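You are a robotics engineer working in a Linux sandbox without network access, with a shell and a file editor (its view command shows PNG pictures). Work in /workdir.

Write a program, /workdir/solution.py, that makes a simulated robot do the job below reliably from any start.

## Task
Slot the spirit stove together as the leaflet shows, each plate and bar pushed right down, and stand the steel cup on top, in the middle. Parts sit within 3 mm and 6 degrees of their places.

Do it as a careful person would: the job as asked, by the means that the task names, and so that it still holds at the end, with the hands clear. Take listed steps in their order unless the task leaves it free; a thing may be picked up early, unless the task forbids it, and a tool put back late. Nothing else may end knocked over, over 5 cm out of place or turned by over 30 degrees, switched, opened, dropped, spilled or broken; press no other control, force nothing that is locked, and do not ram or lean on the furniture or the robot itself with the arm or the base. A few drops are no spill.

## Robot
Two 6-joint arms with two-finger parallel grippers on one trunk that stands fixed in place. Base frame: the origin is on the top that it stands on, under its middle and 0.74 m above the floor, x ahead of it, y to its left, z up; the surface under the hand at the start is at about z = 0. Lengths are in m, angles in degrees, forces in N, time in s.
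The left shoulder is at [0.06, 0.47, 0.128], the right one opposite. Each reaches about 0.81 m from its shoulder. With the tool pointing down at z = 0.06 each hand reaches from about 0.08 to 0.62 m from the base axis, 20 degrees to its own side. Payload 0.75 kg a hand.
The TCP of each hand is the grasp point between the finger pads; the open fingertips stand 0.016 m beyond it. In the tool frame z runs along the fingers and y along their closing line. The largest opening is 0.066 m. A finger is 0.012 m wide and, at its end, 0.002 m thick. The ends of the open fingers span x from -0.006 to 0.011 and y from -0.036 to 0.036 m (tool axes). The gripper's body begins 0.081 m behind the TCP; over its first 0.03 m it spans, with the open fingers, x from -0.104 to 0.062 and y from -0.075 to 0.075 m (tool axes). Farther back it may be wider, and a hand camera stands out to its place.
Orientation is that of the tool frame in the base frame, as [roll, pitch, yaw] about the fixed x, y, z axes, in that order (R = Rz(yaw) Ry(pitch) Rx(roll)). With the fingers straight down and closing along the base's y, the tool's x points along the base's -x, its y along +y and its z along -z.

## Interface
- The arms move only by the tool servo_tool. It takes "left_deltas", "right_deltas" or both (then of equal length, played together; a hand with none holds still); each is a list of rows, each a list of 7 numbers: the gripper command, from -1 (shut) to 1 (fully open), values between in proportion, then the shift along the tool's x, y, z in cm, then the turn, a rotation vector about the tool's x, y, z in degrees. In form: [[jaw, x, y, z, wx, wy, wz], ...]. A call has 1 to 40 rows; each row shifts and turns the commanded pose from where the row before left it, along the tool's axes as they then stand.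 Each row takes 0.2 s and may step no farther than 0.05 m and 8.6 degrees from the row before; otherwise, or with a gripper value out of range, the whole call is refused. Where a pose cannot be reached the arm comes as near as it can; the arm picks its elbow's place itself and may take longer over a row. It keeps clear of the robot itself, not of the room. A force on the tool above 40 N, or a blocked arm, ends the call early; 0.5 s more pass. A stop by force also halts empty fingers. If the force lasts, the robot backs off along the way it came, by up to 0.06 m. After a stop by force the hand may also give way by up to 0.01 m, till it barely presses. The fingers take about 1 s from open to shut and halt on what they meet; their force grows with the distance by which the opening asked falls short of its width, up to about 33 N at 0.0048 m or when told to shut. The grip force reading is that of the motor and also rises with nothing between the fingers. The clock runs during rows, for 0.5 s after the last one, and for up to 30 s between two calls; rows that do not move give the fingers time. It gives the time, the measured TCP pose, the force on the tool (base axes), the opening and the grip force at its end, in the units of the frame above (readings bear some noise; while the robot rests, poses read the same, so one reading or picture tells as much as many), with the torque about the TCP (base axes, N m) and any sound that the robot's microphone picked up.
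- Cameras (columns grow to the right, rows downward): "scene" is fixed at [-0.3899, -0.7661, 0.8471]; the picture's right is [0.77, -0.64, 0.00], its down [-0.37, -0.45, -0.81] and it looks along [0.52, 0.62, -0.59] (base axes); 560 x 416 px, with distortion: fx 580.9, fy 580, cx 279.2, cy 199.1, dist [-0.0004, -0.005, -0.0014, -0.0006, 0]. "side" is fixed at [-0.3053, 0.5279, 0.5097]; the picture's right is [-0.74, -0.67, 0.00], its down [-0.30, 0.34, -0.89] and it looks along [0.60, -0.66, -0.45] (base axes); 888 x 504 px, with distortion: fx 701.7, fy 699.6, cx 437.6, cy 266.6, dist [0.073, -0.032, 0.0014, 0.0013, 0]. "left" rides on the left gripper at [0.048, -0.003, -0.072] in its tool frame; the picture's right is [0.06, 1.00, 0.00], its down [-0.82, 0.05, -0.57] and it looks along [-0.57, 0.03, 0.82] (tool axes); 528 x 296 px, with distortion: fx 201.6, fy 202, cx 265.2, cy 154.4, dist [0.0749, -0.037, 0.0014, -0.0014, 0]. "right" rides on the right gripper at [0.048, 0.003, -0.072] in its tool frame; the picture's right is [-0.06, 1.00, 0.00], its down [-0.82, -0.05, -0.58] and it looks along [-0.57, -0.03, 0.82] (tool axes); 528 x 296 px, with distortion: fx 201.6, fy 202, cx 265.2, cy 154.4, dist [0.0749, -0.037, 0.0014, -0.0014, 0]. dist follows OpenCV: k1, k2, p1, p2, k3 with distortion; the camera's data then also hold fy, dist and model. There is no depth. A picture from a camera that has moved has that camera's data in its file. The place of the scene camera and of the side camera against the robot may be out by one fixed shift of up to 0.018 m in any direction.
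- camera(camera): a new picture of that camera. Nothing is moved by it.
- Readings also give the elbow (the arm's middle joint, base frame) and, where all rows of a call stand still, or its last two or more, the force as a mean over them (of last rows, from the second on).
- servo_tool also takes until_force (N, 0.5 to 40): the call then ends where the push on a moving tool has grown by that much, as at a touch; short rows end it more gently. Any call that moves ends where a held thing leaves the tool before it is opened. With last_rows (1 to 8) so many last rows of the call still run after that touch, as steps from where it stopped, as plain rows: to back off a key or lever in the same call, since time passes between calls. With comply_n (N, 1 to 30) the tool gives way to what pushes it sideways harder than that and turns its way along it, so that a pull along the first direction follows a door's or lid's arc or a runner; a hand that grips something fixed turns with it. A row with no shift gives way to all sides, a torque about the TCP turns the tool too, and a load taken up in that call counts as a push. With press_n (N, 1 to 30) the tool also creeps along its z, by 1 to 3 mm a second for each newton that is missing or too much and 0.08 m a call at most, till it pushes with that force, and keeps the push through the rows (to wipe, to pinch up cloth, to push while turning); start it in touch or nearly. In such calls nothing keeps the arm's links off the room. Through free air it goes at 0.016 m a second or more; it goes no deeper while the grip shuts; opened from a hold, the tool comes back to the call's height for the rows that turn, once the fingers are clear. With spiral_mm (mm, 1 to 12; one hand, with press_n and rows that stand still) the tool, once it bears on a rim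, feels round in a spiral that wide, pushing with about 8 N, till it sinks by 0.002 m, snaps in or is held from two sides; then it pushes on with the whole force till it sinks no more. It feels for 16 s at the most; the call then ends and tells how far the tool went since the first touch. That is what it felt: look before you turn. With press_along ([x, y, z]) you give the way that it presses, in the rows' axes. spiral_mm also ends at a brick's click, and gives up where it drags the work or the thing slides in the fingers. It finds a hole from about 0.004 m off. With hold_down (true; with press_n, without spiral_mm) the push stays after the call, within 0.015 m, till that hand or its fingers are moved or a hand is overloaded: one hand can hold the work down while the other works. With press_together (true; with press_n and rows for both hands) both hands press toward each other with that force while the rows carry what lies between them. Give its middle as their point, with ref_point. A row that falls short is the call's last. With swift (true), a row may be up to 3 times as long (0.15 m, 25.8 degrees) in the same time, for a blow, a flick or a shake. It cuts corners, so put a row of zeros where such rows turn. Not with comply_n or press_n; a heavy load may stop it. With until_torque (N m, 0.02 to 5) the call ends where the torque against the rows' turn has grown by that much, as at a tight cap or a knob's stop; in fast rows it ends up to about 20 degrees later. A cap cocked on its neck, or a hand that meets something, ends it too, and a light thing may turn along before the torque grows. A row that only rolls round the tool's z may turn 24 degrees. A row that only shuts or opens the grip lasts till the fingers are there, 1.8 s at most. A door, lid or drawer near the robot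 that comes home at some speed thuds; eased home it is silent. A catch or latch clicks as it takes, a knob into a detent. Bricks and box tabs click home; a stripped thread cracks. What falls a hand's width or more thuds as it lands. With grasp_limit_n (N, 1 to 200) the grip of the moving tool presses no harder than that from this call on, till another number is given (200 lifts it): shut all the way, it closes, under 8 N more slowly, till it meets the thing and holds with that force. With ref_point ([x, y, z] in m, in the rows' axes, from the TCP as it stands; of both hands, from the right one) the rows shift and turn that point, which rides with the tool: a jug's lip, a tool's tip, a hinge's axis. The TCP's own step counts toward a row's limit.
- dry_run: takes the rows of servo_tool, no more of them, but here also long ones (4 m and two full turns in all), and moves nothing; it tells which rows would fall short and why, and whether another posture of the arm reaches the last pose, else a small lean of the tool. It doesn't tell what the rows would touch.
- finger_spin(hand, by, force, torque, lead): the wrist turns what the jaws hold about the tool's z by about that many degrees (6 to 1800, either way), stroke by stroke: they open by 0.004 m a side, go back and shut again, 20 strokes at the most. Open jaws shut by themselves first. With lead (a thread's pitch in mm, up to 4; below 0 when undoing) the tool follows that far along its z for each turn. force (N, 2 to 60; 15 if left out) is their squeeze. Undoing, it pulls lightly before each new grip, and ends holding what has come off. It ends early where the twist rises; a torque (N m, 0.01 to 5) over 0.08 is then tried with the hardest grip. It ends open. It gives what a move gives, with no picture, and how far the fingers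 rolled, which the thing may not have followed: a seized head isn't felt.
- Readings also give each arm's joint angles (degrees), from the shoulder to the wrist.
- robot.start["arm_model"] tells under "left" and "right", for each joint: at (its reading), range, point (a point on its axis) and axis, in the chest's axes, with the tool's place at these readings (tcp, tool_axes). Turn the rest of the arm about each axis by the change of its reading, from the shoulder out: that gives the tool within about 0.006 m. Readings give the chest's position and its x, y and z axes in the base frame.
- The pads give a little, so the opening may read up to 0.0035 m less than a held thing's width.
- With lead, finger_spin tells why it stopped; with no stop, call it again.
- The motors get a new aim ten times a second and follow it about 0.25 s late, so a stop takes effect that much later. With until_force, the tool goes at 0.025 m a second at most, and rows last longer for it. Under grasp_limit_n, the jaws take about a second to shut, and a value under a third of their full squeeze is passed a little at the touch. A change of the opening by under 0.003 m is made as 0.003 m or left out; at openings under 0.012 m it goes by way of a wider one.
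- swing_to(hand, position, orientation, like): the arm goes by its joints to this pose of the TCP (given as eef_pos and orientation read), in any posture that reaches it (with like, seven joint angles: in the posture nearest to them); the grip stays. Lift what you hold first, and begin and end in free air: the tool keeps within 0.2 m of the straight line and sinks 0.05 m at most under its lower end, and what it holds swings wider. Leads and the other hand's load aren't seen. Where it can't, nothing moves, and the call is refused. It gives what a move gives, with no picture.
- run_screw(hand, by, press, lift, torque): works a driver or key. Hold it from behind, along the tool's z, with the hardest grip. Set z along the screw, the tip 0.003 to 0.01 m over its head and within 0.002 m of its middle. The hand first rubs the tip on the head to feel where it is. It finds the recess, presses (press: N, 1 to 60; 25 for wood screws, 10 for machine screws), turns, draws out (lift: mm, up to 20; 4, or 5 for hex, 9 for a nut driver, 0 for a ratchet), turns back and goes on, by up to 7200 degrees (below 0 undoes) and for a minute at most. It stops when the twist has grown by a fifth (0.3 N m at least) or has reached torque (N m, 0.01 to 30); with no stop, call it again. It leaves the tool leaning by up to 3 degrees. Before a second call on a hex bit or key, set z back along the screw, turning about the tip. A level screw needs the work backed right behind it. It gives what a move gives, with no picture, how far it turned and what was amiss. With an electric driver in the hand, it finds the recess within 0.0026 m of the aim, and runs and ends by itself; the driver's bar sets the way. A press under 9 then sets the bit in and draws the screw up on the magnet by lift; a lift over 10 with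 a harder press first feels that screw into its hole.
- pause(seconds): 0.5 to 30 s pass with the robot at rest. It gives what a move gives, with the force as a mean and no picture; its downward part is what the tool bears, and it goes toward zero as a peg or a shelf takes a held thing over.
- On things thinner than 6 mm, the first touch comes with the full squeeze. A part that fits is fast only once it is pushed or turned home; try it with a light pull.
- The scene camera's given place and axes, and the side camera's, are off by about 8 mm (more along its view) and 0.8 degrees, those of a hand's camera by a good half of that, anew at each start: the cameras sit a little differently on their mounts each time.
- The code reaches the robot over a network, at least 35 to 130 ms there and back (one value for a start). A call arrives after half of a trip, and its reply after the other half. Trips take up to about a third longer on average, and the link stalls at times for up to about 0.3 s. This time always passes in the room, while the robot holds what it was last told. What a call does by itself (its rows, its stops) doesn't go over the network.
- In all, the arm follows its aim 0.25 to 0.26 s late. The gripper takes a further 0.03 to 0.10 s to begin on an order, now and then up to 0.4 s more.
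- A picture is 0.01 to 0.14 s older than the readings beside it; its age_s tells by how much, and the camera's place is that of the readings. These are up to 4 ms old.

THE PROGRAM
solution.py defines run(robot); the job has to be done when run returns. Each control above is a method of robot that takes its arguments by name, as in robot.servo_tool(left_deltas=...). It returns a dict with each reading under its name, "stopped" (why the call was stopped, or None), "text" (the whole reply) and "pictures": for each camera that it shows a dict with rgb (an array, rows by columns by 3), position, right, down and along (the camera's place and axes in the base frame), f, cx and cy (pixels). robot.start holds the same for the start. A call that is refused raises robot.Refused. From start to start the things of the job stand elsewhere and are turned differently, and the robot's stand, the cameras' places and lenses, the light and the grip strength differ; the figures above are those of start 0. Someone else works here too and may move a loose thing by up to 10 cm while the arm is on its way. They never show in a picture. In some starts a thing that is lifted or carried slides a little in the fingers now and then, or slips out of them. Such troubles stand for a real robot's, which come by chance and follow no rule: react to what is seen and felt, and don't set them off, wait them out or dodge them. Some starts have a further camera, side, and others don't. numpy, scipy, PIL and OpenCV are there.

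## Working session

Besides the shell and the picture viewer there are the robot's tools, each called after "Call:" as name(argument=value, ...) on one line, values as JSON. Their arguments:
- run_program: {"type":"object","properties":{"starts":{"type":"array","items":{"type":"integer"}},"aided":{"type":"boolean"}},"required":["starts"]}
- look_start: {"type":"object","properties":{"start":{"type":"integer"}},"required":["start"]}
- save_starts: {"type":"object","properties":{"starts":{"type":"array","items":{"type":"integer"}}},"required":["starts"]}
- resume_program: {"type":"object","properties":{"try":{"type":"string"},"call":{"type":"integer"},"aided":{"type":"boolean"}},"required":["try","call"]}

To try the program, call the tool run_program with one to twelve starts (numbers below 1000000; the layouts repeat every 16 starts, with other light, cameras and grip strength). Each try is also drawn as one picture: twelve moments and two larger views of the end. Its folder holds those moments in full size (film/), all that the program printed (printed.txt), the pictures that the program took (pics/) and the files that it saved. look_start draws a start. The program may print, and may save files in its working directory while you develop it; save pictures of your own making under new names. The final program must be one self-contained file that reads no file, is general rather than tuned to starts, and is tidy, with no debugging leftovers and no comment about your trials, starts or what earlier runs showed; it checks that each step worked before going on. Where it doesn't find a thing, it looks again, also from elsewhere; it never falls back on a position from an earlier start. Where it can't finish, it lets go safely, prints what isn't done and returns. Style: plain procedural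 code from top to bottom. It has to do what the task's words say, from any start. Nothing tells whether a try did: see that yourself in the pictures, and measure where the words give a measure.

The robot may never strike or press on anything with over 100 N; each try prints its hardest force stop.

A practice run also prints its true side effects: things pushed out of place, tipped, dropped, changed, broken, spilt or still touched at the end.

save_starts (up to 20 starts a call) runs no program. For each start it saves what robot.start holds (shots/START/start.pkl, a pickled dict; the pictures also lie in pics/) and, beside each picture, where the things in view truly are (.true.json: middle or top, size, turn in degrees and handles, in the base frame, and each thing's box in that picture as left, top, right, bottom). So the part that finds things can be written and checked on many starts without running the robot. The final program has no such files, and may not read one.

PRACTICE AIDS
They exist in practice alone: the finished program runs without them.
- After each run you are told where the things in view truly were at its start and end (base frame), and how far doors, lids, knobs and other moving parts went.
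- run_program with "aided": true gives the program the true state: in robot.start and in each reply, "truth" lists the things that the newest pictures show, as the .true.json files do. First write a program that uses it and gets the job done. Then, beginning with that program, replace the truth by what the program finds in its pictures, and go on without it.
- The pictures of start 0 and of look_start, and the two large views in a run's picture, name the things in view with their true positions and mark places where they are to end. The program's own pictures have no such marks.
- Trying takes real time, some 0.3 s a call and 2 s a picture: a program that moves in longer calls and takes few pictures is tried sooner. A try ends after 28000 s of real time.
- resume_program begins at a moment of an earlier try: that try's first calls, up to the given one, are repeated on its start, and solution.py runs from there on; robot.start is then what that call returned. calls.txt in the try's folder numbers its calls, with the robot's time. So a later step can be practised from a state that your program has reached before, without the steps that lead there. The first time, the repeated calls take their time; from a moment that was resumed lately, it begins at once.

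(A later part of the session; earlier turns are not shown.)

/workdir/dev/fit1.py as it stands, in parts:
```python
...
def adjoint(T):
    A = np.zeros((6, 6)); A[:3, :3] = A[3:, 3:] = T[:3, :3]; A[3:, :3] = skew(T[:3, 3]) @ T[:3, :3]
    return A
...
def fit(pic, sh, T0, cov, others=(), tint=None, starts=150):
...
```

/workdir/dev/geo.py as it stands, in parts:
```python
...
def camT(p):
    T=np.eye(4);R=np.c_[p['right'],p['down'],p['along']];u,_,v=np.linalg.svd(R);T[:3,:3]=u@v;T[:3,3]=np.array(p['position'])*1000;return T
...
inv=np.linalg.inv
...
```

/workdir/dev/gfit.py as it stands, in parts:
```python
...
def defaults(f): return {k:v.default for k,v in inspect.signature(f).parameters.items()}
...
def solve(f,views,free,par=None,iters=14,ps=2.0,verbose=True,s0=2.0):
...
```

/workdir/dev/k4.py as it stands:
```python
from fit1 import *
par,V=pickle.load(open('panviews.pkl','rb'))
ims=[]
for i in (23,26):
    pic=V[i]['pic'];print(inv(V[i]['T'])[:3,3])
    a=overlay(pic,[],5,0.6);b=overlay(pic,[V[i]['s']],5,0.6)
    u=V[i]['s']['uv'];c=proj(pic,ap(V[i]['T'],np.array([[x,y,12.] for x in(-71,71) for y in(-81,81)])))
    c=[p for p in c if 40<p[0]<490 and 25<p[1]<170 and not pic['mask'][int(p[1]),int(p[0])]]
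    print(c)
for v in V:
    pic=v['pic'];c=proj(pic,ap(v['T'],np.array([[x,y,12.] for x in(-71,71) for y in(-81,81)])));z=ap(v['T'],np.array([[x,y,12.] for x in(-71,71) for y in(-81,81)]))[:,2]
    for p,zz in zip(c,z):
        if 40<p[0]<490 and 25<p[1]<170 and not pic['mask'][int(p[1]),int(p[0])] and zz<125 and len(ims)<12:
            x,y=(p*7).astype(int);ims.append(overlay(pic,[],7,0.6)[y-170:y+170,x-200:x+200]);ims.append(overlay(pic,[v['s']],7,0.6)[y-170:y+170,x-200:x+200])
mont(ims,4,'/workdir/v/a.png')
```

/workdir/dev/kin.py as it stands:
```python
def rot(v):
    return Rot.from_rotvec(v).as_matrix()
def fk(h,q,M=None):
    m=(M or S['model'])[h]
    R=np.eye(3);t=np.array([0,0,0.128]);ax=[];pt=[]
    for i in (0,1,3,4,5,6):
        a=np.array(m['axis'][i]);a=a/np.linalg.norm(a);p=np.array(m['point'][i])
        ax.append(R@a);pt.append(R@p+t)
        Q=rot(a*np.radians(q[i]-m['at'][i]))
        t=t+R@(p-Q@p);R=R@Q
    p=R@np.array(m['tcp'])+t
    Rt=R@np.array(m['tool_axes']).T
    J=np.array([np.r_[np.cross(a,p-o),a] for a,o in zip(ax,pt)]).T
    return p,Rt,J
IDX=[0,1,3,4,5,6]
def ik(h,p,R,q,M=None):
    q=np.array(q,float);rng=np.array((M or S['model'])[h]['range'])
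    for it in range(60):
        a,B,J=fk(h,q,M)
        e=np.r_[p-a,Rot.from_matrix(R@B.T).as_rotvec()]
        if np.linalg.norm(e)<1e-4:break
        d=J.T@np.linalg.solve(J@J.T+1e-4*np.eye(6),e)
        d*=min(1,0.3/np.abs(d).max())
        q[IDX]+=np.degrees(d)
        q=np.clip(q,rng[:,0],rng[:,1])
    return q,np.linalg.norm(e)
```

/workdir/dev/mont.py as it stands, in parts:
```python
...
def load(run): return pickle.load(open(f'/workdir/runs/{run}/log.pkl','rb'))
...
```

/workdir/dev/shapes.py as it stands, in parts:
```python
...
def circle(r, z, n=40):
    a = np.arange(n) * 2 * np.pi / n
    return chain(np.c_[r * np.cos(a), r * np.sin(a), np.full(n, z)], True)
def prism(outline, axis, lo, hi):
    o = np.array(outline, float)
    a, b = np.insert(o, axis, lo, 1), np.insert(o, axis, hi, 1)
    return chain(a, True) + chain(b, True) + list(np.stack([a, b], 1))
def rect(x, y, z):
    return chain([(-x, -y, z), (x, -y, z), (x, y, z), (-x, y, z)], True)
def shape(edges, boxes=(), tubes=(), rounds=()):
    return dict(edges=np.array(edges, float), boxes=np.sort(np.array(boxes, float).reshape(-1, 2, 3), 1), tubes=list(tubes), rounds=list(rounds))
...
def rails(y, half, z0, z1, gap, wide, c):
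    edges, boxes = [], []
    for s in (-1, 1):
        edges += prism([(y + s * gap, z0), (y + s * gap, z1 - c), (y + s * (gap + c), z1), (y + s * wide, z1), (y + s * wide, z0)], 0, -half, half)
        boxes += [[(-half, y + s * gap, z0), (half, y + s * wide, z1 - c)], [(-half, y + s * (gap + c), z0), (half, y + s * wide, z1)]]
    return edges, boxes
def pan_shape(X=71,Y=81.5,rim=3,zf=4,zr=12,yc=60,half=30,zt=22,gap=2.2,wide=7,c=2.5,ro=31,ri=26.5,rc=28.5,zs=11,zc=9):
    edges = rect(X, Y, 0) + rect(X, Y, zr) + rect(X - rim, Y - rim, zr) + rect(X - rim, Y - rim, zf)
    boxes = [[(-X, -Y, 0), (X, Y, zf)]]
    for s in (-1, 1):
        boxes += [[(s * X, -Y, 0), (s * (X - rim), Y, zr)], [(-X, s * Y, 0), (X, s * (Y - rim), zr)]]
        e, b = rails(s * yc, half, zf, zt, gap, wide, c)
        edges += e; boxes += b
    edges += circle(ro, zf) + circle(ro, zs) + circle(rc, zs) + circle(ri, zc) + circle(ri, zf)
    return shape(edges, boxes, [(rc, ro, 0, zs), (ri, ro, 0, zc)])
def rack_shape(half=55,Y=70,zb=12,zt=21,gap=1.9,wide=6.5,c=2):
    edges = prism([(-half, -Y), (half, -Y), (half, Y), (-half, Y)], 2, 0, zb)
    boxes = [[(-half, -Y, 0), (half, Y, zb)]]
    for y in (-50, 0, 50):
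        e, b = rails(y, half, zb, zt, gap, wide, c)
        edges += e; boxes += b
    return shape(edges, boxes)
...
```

View /workdir/v/a.png

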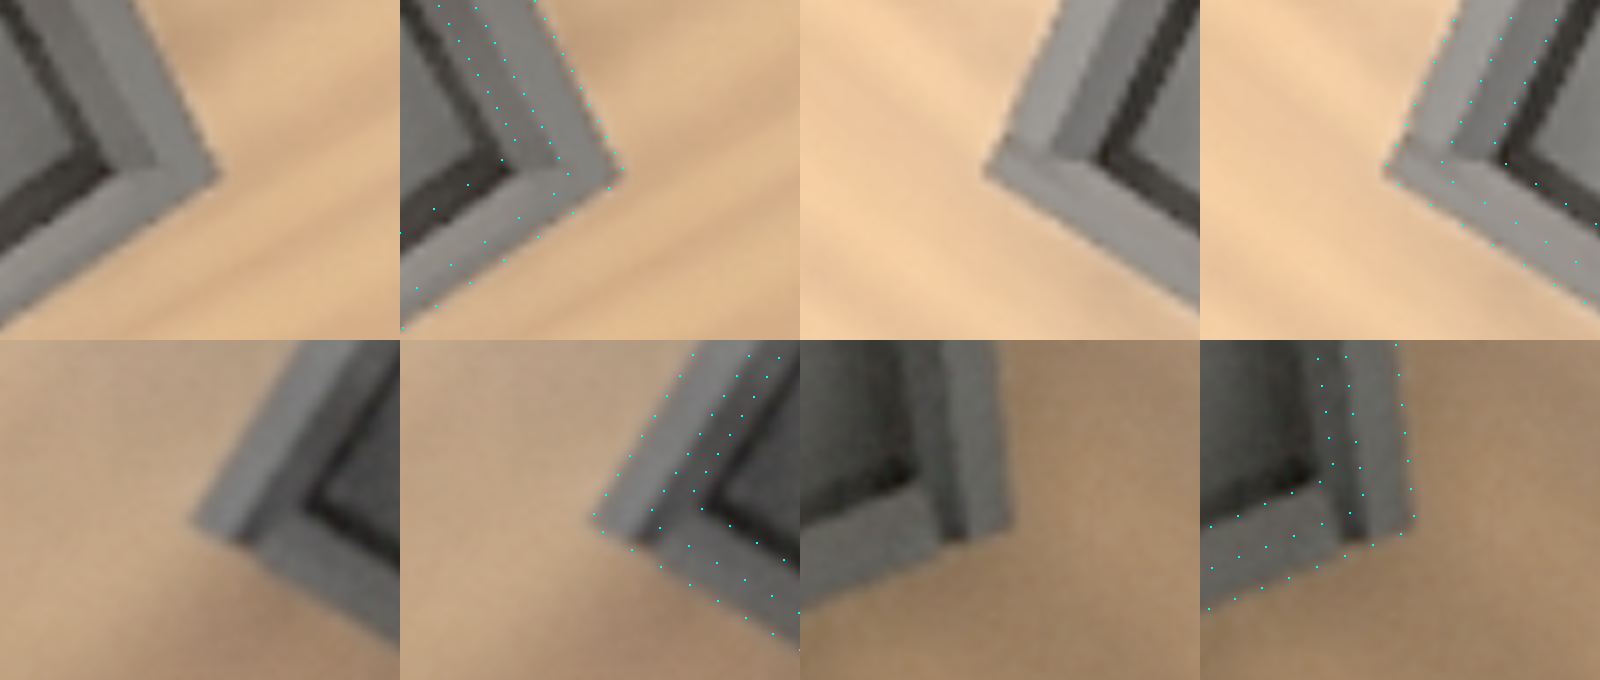

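```bash
cd /workdir/dev; export OMP_NUM_THREADS=1 OPENBLAS_NUM_THREADS=1; python3 - <<'EOF'
s=open('shapes.py').read()
a=s.index('def pan_shape');b=s.index('def rack_shape')
s=s[:a]+'''def pan_shape(X=71,Y=81.5,ra=3,ca=2.2,rb=3,cb=2.2,zf=6.3,zr=14,zq=12,yc=60,half=30,zt=22,gap=1.75,wide=7,c=2,ro=32.8,ri=28.7,rc=30.8,zs=13,zc=11):
    edges = rect(X, Y, 0) + rect(X - ra - ca, Y - rb - cb, zf)
    boxes = [[(-X, -Y, 0), (X, Y, zf)]]
    for s in (-1, 1):
        edges += prism([(s * X, 0), (s * X, zr), (s * (X - ra), zr), (s * (X - ra - ca), zr - ca)], 1, -Y, Y)[:-4]
        edges += [[(s * x, -Y + k, z), (s * x, Y - k, z)] for x, z, k in ((X, zr, 0), (X - ra, zr, 0), (X - ra - ca, zr - ca, rb + cb))]
        edges += [[(-X + ra + ca, s * y, z), (X - ra - ca, s * y, z)] for y, z in ((Y, zq), (Y - rb, zq), (Y - rb - cb, zq - cb))]
        boxes += [[(s * X, -Y, 0), (s * (X - ra), Y, zr)], [(s * X, -Y, 0), (s * (X - ra - ca), Y, zr - ca)], [(-X, s * Y, 0), (X, s * (Y - rb), zq)], [(-X, s * Y, 0), (X, s * (Y - rb - cb), zq - cb)]]
        e, b = rails(s * yc, half, zf, zt, gap, wide, c)
        edges += e; boxes += b
    edges += circle(ro, zf) + circle(ro, zs) + circle(rc, zs) + circle(ri, zc) + circle(ri, zf)
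    return shape(edges, boxes, [(rc, ro, 0, zs), (ri, ro, 0, zc)])
'''+s[b:]
open('shapes.py','w').write(s)
EOF
cat > k3.py <<'EOF'
from fit1 import *
_,V=pickle.load(open('panviews.pkl','rb'))
par=defaults(pan_shape)
for rep in range(2):
  sh=pan_shape(**par)
  for v in V:
    pic=v['pic'];T0=inv(camT(pic))@v['W']
    A=adjoint(inv(T0));cov=A@np.diag([.02**2]*3+[4**2]*3)@A.T+np.diag([.02**2]*3+[3**2]*3)
    o=fit(pic,sh,T0,cov,tint=np.array([-1,0,1])/0.4)
    v['T']=o['T']
  par=solve(pan_shape,V,[k for k in defaults(pan_shape) if k not in('yc','zt')],par,iters=12,s0=1.2)
pickle.dump((par,V),open('panviews.pkl','wb'))
EOF
time python3 k3.py | grep pan_;  python3 k1.py | grep -v "^ \?\["; python3 k4.py >/dev/null
```

```text
pan_shape {'X': 71.01, 'Y': 81.48, 'ra': 3.07, 'ca': 2.03, 'rb': 3.03, 'cb': 2.05, 'zf': 6.2, 'zr': 13.88, 'zq': 13.85, 'half': 29.98, 'gap': 1.67, 'wide': 6.9, 'c': 2.03, 'ro': 32.78, 'ri': 28.69, 'rc': 30.75, 'zs': 12.75, 'zc': 11.05} 
pan_shape {'X': 71.01, 'Y': 81.48, 'ra': 3.07, 'ca': 2.03, 'rb': 3.03, 'cb': 2.05, 'zf': 6.2, 'zr': 13.89, 'zq': 13.85, 'half': 29.98, 'gap': 1.67, 'wide': 6.9, 'c': 2.03, 'ro': 32.78, 'ri': 28.69, 'rc': 30.75, 'zs': 12.75, 'zc': 11.05} 
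007_start5 left 16 raw [0.58 0.61 0.24 2.67 2.61 1.33]
  (1, 0, 0) rms [0.09 0.14 0.05 0.14 0.14 0.21] off [ 0.4 -0.6 -0.   0.  -1.  -3.2] mnt [-0.4  0.1  0.2 -2.2 -2.6  7.2]
007_start5 right 16 raw [0.42 0.3  0.15 1.81 2.29 0.75]
  (1, 0, 0) rms [0.13 0.13 0.07 0.26 0.18 0.19] off [ 0.5  0.   0.4 -0.9 -0.7 -0.2] mnt [ 0.5 -0.2 -0.2  3.3 -1.  -0.9]
007_start11 left 15 raw [0.17 0.3  0.26 1.6  2.19 1.67]
  (1, 0, 0) rms [0.15 0.15 0.07 0.23 0.18 0.35] off [-0.6 -0.7 -0.6  2.  -0.2  1.8] mnt [-0.   0.1 -0.  -0.4 -0.6 -3.9]
007_start11 right 16 raw [0.27 0.31 0.1  2.78 1.67 0.92]
  (1, 0, 0) rms [0.08 0.13 0.08 0.16 0.15 0.22] off [-0.1  0.5 -0.1  0.2 -0.1  1.2] mnt [-0.3  0.   0.   1.7 -1.1  5.7]
real	0m38.596s
user	0m36.933s
sys	0m0.561s
```

View /workdir/v/a.png

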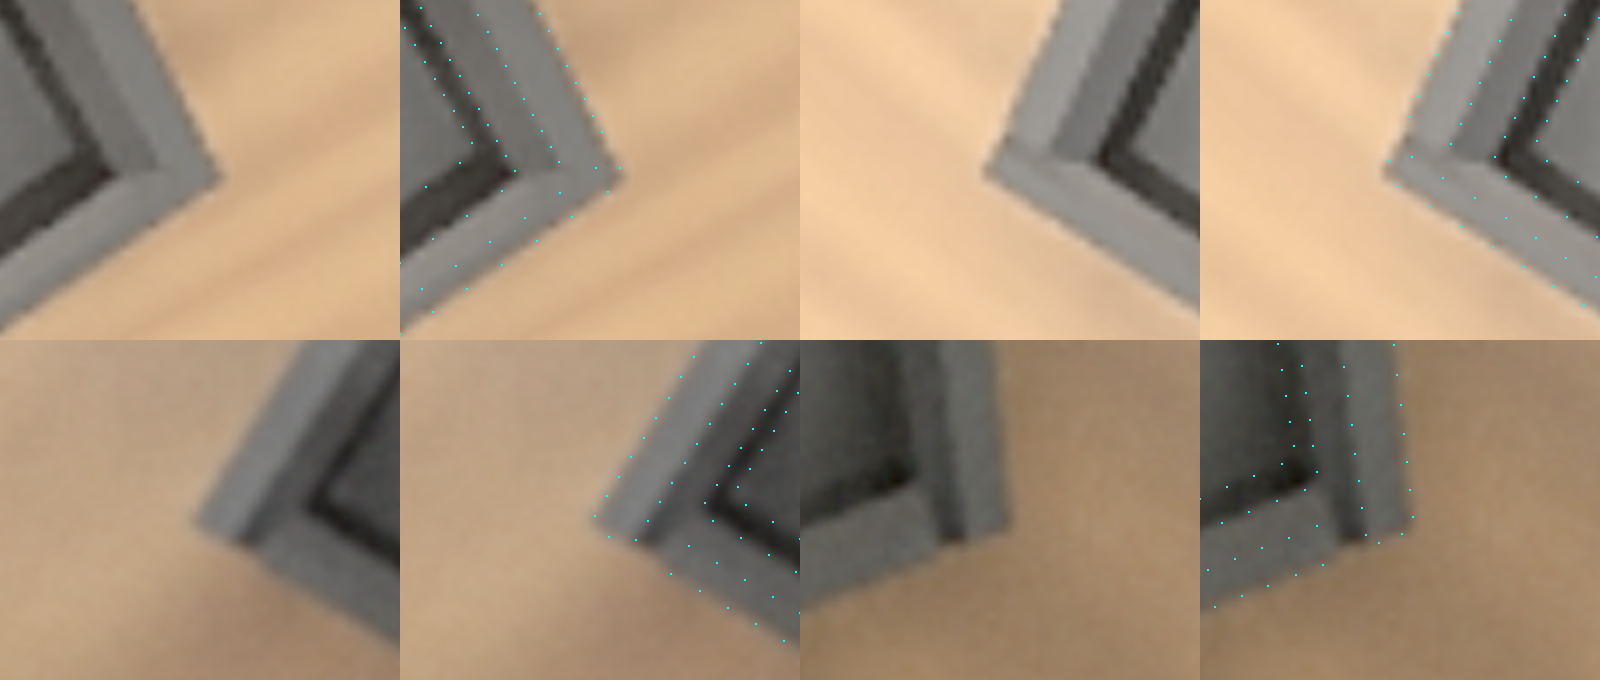

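```bash
cd /workdir && ls -la . dev runs && wc -l dev/*.py
```

```text
.:
total 44
drwxr-xr-x  8 agent agent 4096 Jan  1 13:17 .
drwxr-xr-x 22 root  root  4096 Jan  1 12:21 ..
drwxr-xr-x  2 agent agent 4096 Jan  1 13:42 dev
drwxr-xr-x  2 agent agent 4096 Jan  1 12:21 pics
drwxr-xr-x  9 agent agent 4096 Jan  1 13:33 runs
drwxr-xr-x 18 agent agent 4096 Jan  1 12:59 shots
-rw-r--r--  1 agent agent 5370 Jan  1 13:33 solution.py
drwxr-xr-x  3 agent agent 4096 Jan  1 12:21 start0
drwxr-xr-x  2 agent agent 4096 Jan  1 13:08 v

dev:
total 154384
drwxr-xr-x 2 agent agent      4096 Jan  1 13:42 .
drwxr-xr-x 8 agent agent      4096 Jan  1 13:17 ..
-rw-r--r-- 1 agent agent      1914 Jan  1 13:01 base0.py
-rw-r--r-- 1 agent agent       695 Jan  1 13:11 base1.py
-rw-r--r-- 1 agent agent      1452 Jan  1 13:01 e1.py
-rw-r--r-- 1 agent agent      1261 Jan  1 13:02 e2.py
-rw-r--r-- 1 agent agent      2407 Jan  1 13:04 e3.py
-rw-r--r-- 1 agent agent      2141 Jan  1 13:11 e4.py
-rw-r--r-- 1 agent agent      1989 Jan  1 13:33 e5.py
-rw-r--r-- 1 agent agent      4180 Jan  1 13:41 fit1.py
-rw-r--r-- 1 agent agent       541 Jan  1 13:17 g1.py
-rw-r--r-- 1 agent agent       769 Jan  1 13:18 g2.py
-rw-r--r-- 1 agent agent       738 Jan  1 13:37 g3.py
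-rw-r--r-- 1 agent agent      1066 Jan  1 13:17 geo.py
-rw-r--r-- 1 agent agent      3740 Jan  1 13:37 gfit.py
-rw-r--r-- 1 agent agent      2312 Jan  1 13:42 k1.py
-rw-r--r-- 1 agent agent       642 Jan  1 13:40 k2.py
-rw-r--r-- 1 agent agent       495 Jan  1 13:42 k3.py
-rw-r--r-- 1 agent agent       913 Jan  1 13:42 k4.py
-rw-r--r-- 1 agent agent       972 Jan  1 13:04 kin.py
-rw-r--r-- 1 agent agent       970 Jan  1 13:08 mont.py
-rw-r--r-- 1 agent agent 157984547 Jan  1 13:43 panviews.pkl
-rw-r--r-- 1 agent agent      8807 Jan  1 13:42 shapes.py

runs:
total 36
drwxr-xr-x 9 agent agent 4096 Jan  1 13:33 .
drwxr-xr-x 8 agent agent 4096 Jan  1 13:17 ..
drwxr-xr-x 3 agent agent 4096 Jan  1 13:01 002_start3
drwxr-xr-x 4 agent agent 4096 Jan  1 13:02 003_start0
drwxr-xr-x 4 agent agent 4096 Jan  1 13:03 004_start0
drwxr-xr-x 4 agent agent 4096 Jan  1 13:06 005_start4
drwxr-xr-x 4 agent agent 4096 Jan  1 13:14 006_start5
drwxr-xr-x 4 agent agent 4096 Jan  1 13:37 007_start11
drwxr-xr-x 4 agent agent 4096 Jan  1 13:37 007_start5
   42 dev/base0.py
   16 dev/base1.py
   32 dev/e1.py
   29 dev/e2.py
   54 dev/e3.py
   44 dev/e4.py
   37 dev/e5.py
   83 dev/fit1.py
   10 dev/g1.py
   15 dev/g2.py
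   12 dev/g3.py
   21 dev/geo.py
   66 dev/gfit.py
   39 dev/k1.py
   12 dev/k2.py
   12 dev/k3.py
   15 dev/k4.py
   26 dev/kin.py
   16 dev/mont.py
  149 dev/shapes.py
  730 total
```

```bash
cd /workdir/dev && cat geo.py shapes.py
```

```text
import numpy as np, cv2, pickle
from scipy.spatial.transform import Rotation as Rot
from scipy.optimize import least_squares
np.set_printoptions(precision=2, suppress=True, linewidth=170)
def camT(p):
    T=np.eye(4);R=np.c_[p['right'],p['down'],p['along']];u,_,v=np.linalg.svd(R);T[:3,:3]=u@v;T[:3,3]=np.array(p['position'])*1000;return T
def ex(d):
    T=np.eye(4);T[:3,:3]=Rot.from_rotvec(d[:3]).as_matrix();T[:3,3]=d[3:];return T
def lg(T): return np.r_[Rot.from_matrix(T[:3,:3]).as_rotvec(),T[:3,3]]
def ap(T,P): return P@T[:3,:3].T+T[:3,3]
inv=np.linalg.inv
def proj(p,C):
    z=np.maximum(C[...,2],1);x=C[...,0]/z;y=C[...,1]/z;r=np.minimum(x*x+y*y,2.6);k=p['dist']
    s=1+k[0]*r+k[1]*r*r
    return np.stack([p['f']*(x*s+2*k[2]*x*y+k[3]*(r+2*x*x))+p['cx'],p['fy']*(y*s+k[2]*(r+2*y*y)+2*k[3]*x*y)+p['cy']],-1)
def rectify(p,T,xs,zs):
    X,Z=np.meshgrid(xs,zs);P=np.stack([X,X*0,Z],-1)
    uv=proj(p,ap(T,P)).astype(np.float32)
    return cv2.remap(p['rgb'],uv[...,0],uv[...,1],cv2.INTER_CUBIC)
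def flat(x,y,z,yaw):
    return ex([0,0,np.radians(yaw),x,y,z])
from geo import *
def chain(points, closed=False):
    p = np.array(points, float)
    q = np.roll(p, -1, 0)
    return list(np.stack([p, q], 1)[:len(p) if closed else -1])
def circle(r, z, n=40):
    a = np.arange(n) * 2 * np.pi / n
    return chain(np.c_[r * np.cos(a), r * np.sin(a), np.full(n, z)], True)
def prism(outline, axis, lo, hi):
    o = np.array(outline, float)
    a, b = np.insert(o, axis, lo, 1), np.insert(o, axis, hi, 1)
    return chain(a, True) + chain(b, True) + list(np.stack([a, b], 1))
def rect(x, y, z):
    return chain([(-x, -y, z), (x, -y, z), (x, y, z), (-x, y, z)], True)
def shape(edges, boxes=(), tubes=(), rounds=()):
    return dict(edges=np.array(edges, float), boxes=np.sort(np.array(boxes, float).reshape(-1, 2, 3), 1), tubes=list(tubes), rounds=list(rounds))
def plate_shape(half, height, top, bottom, holes=(), c=2.5, hr=4.5):
    outline, boxes = [(-half, 0)], []
    for x, w, d in bottom:
        outline += [(x - w - c, 0), (x - w, c), (x - w, d), (x + w, d), (x + w, c), (x + w + c, 0)]
    outline += [(half, 0), (half, height)]
    for x, w, d in top[::-1]:
        outline += [(x + w + c, height), (x + w, height - c), (x + w, height - d), (x - w, height - d), (x - w, height - c), (x - w - c, height)]
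    outline += [(-half, height)]
    edges = prism(outline, 1, -1.5, 1.5)
    for x, z in holes:
        for y in (-1.5, 1.5):
            edges += [e[:, [0, 2, 1]] + (x, 0, z) for e in circle(hr, y, 10)]
    xs = sorted({round(x,3) for x, z in outline})
        m = (a + b) / 2
        cut = [max([0] + [d if abs(m - x) < w else c for x, w, d in cuts if abs(m - x) < w + c]) for cuts in (bottom, top)]
        boxes.append([(a - 0.2 * (a > -half), -1.5, cut[0]), (b + 0.2 * (b < half), 1.5, height - cut[1])])
    return shape(edges, boxes)
def rails(y, half, z0, z1, gap, wide, c):
    edges, boxes = [], []
    for s in (-1, 1):
        edges += prism([(y + s * gap, z0), (y + s * gap, z1 - c), (y + s * (gap + c), z1), (y + s * wide, z1), (y + s * wide, z0)], 0, -half, half)
        boxes += [[(-half, y + s * gap, z0), (half, y + s * wide, z1 - c)], [(-half, y + s * (gap + c), z0), (half, y + s * wide, z1)]]
    return edges, boxes
def pan_shape(X=71,Y=81.5,ra=3,ca=2.2,rb=3,cb=2.2,zf=6.3,zr=14,zq=12,yc=60,half=30,zt=22,gap=1.75,wide=7,c=2,ro=32.8,ri=28.7,rc=30.8,zs=13,zc=11):
    edges = rect(X, Y, 0) + rect(X - ra - ca, Y - rb - cb, zf)
    boxes = [[(-X, -Y, 0), (X, Y, zf)]]
    for s in (-1, 1):
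        edges += prism([(s * X, 0), (s * X, zr), (s * (X - ra), zr), (s * (X - ra - ca), zr - ca)], 1, -Y, Y)[:-4]
        edges += [[(s * x, -Y + k, z), (s * x, Y - k, z)] for x, z, k in ((X, zr, 0), (X - ra, zr, 0), (X - ra - ca, zr - ca, rb + cb))]
        edges += [[(-X + ra + ca, s * y, z), (X - ra - ca, s * y, z)] for y, z in ((Y, zq), (Y - rb, zq), (Y - rb - cb, zq - cb))]
        boxes += [[(s * X, -Y, 0), (s * (X - ra), Y, zr)], [(s * X, -Y, 0), (s * (X - ra - ca), Y, zr - ca)], [(-X, s * Y, 0), (X, s * (Y - rb), zq)], [(-X, s * Y, 0), (X, s * (Y - rb - cb), zq - cb)]]
        e, b = rails(s * yc, half, zf, zt, gap, wide, c)
        edges += e; boxes += b
    edges += circle(ro, zf) + circle(ro, zs) + circle(rc, zs) + circle(ri, zc) + circle(ri, zf)
    return shape(edges, boxes, [(rc, ro, 0, zs), (ri, ro, 0, zc)])
def rack_shape(half=55,Y=70,zb=12,zt=21,gap=1.9,wide=6.5,c=2):
    edges = prism([(-half, -Y), (half, -Y), (half, Y), (-half, Y)], 2, 0, zb)
    boxes = [[(-half, -Y, 0), (half, Y, zb)]]
    for y in (-50, 0, 50):
        e, b = rails(y, half, zb, zt, gap, wide, c)
        edges += e; boxes += b
    return shape(edges, boxes)
def side_shape(xs=50,w=2.4,d=38.5,nw=2.4,nd=7,c=2.5,h1=14,h2=28,z1=32,z2=56,hr=4.5):
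    return plate_shape(65,76,[(-xs,w,d),(0,nw,nd),(xs,w,d)],[],[(s*x,z) for s in(-1,1) for x in(h1,h2) for z in(z1,z2)],c,hr)
def vent_shape(xs=60,w=2.4,d=38.5,nw=2.4,nd=7,c=2.5,h=18,z1=22,z2=40,hr=4.5):
    return plate_shape(75,76,[(0,nw,nd)],[(-xs,w,d),(xs,w,d)],[(k*h,z) for k in range(-2,3) for z in(z1,z2)],c,hr)
def door_shape(xs=60,w=2.4,d=38.5,nw=2.4,nd=7,c=2.5,dw=28,dh=42):
    return plate_shape(75,76,[(0,nw,nd)],[(-xs,w,d),(0,dw,dh),(xs,w,d)],[],c)
def long_shape(xs=60,w=2.4,d=7,nw=2.4,nd=13,c=2.5):
    return plate_shape(72,26,[(0,nw,nd)],[(-xs,w,d),(xs,w,d)],[],c)
def short_shape(xs=50,w=2.4,d=7,nw=2.4,nd=13,c=2.5):
    return plate_shape(62,26,[],[(-xs,w,d),(0,nw,nd),(xs,w,d)],[],c)
def burner_shape(rb=26,rf=28,z1=22,z2=26,rs=26,z3=28,rn=20.5,rt=19,z4=36,ri=12.5):
    return shape(circle(rb,0)+circle(rf,z1)+circle(rf,z2)+circle(rs,z3)+circle(rn,z3)+circle(rn,z4)+circle(rt,38)+circle(ri,38),[],[(0,rb,0,z3),(0,rf,z1,z2),(0,rn,0,z4),(0,rt,0,38)],[(rb,0,z1),(rn,z3,z4)])
def ring_shape(ro=25.5,ri=22):
    return shape(circle(ro,0)+circle(ro,16)+circle(ri,16)+circle(ri,0),[],[(ri,ro,0,16)],[(ro,0,16)])
def cup_shape(ro=32,ri=30,H=70):
    return shape(circle(ro,0)+circle(ro,H)+circle(ri,H),[],[(ri,ro,0,H),(0,ro,0,3)],[(ro,0,H)])

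def hidden(sh, P, eye):
    """Which of the points P the solid hides from the eye (all in the solid's frame)."""
    d = eye - P
    d = np.where(np.abs(d) < 1e-6, 1e-6, d)
    out = np.zeros(len(P), bool)
    if len(sh['boxes']):
        a = (sh['boxes'][None, :, 0] + 0.15 - P[:, None]) / d[:, None]
        b = (sh['boxes'][None, :, 1] - 0.15 - P[:, None]) / d[:, None]
        out |= (np.maximum(np.minimum(a, b).max(2), 0) < np.minimum(np.maximum(a, b).min(2), 1)).any(1)
    for ri, ro, z0, z1 in sh['tubes']:
        a, b = (z0 + 0.15 - P[:, 2]) / d[:, 2], (z1 - 0.15 - P[:, 2]) / d[:, 2]
        a, b = np.maximum(np.minimum(a, b), 0), np.minimum(np.maximum(a, b), 1)
        near = np.clip(-(P[:, :2] * d[:, :2]).sum(1) / (d[:, :2] ** 2).sum(1), a, b)
        ra, rb, rn = (np.linalg.norm(P[:, :2] + t[:, None] * d[:, :2], axis=1) for t in (a, b, near))
        out |= (a < b) & (rn < ro - 0.25) & (np.maximum(ra, rb) > ri + 0.15)
    return out
def view_edges(sh, eye):
    e = [sh['edges']]
    far, a = np.hypot(*eye[:2]), np.arctan2(eye[1], eye[0])
    for r, z0, z1 in sh['rounds']:
        for s in (-1, 1):
            b = a + s * np.arccos(min(r / far, 1))
            e.append([[(r * np.cos(b), r * np.sin(b), z) for z in (z0, z1)]])
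    return np.concatenate(e)
def sample(pic, sh, T, others=(), gap=3.0):
    """T object->camera. returns (segment, fraction, px length)"""
    eye = inv(T)[:3, 3]
    e = view_edges(sh, eye)
    C = ap(T, e)
    mid = np.maximum(np.linalg.norm(C.mean(1), axis=1), 30)
    n = np.clip(np.round(np.linalg.norm(e[:, 1] - e[:, 0], axis=1) * pic['f'] / mid / gap), 1, 80).astype(int)
    k = np.repeat(np.arange(len(e)), n)
    t = (np.arange(len(k)) - np.repeat(np.cumsum(n) - n, n) + 0.5) / n[k]
    d = e[k, 1] - e[k, 0]
    P = e[k, 0] + t[:, None] * d
    C = ap(T, P)
    uv = proj(pic, C)
    tang = proj(pic, ap(T, P + d / n[k, None] * 0.5)) - proj(pic, ap(T, P - d / n[k, None] * 0.5))
    length = np.linalg.norm(tang, axis=1)
    H, W = pic['rgb'].shape[:2]
    ok = (C[:, 2] > 15) & (uv[:, 0] > 3) & (uv[:, 0] < W - 4) & (uv[:, 1] > 3) & (uv[:, 1] < H - 4) & (length > 0.3)
    if 'mask' in pic:
        ok[ok] = ~pic['mask'][uv[ok, 1].astype(int), uv[ok, 0].astype(int)]
    ok[ok] = ~hidden(sh, P[ok], eye)
    for s2, T2 in others:
        Q = inv(T2)
        ok[ok] = ~hidden(s2, ap(Q, C[ok]), Q[:3, 3])
    tang = tang[ok] / length[ok, None]
    return dict(k=k[ok], t=t[ok], P=P[ok], C=C[ok], uv=uv[ok], n=tang[:, ::-1] * (1, -1), len=length[ok])
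def profiles(pic, s, reach):
    if 'img' not in pic:
        pic['img'] = cv2.GaussianBlur(pic['rgb'].astype(np.float32), (0, 0), 0.5)
    d = np.arange(-reach - 0.5, reach + 0.6, 0.5)
    base = s['uv'][:, None] + d[None, :, None] * s['n'][:, None]
    side = s['n'][:, None, ::-1] * (1, -1)
    prof = sum(cv2.remap(pic['img'], (base + o * side).astype(np.float32), None, cv2.INTER_CUBIC, borderMode=cv2.BORDER_REPLICATE) for o in (-1, 0, 1)) / 3
    level = 2 * np.sqrt(prof.mean((1, 2)) + 4)
    return d[1:-1], np.linalg.norm(prof[:, 2:] - prof[:, :-2], axis=2) / level[:, None]
def match(pic, s, reach, sigma, g0=0.35):
    d, g = profiles(pic, s, reach)
    a, b, c = g[:, :-2], g[:, 1:-1], g[:, 2:]
    peak = (b > a) & (b >= c)
    pos = d[1:-1] + 0.25 * (a - c) / np.minimum(a - 2 * b + c, -1e-6) * peak
    w = peak * b * b / (b * b + g0 * g0) * np.exp(-0.5 * (pos / sigma) ** 2)
    j = w.argmax(1); i = np.arange(len(j))
    return pos[i, j], w[i, j]
def overlay(pic, S, sc=3, gam=0.6):
    im = cv2.resize(((pic['rgb'] / 255.) ** gam * 255).astype(np.uint8), None, fx=sc, fy=sc, interpolation=cv2.INTER_CUBIC)
    for s in S:
        for u in s['uv']:
            x, y = ((u + 0.5) * sc - 0.5).round().astype(int)
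            im[y:y + 2, x:x + 2] = (0, 255, 255)
    return im
```

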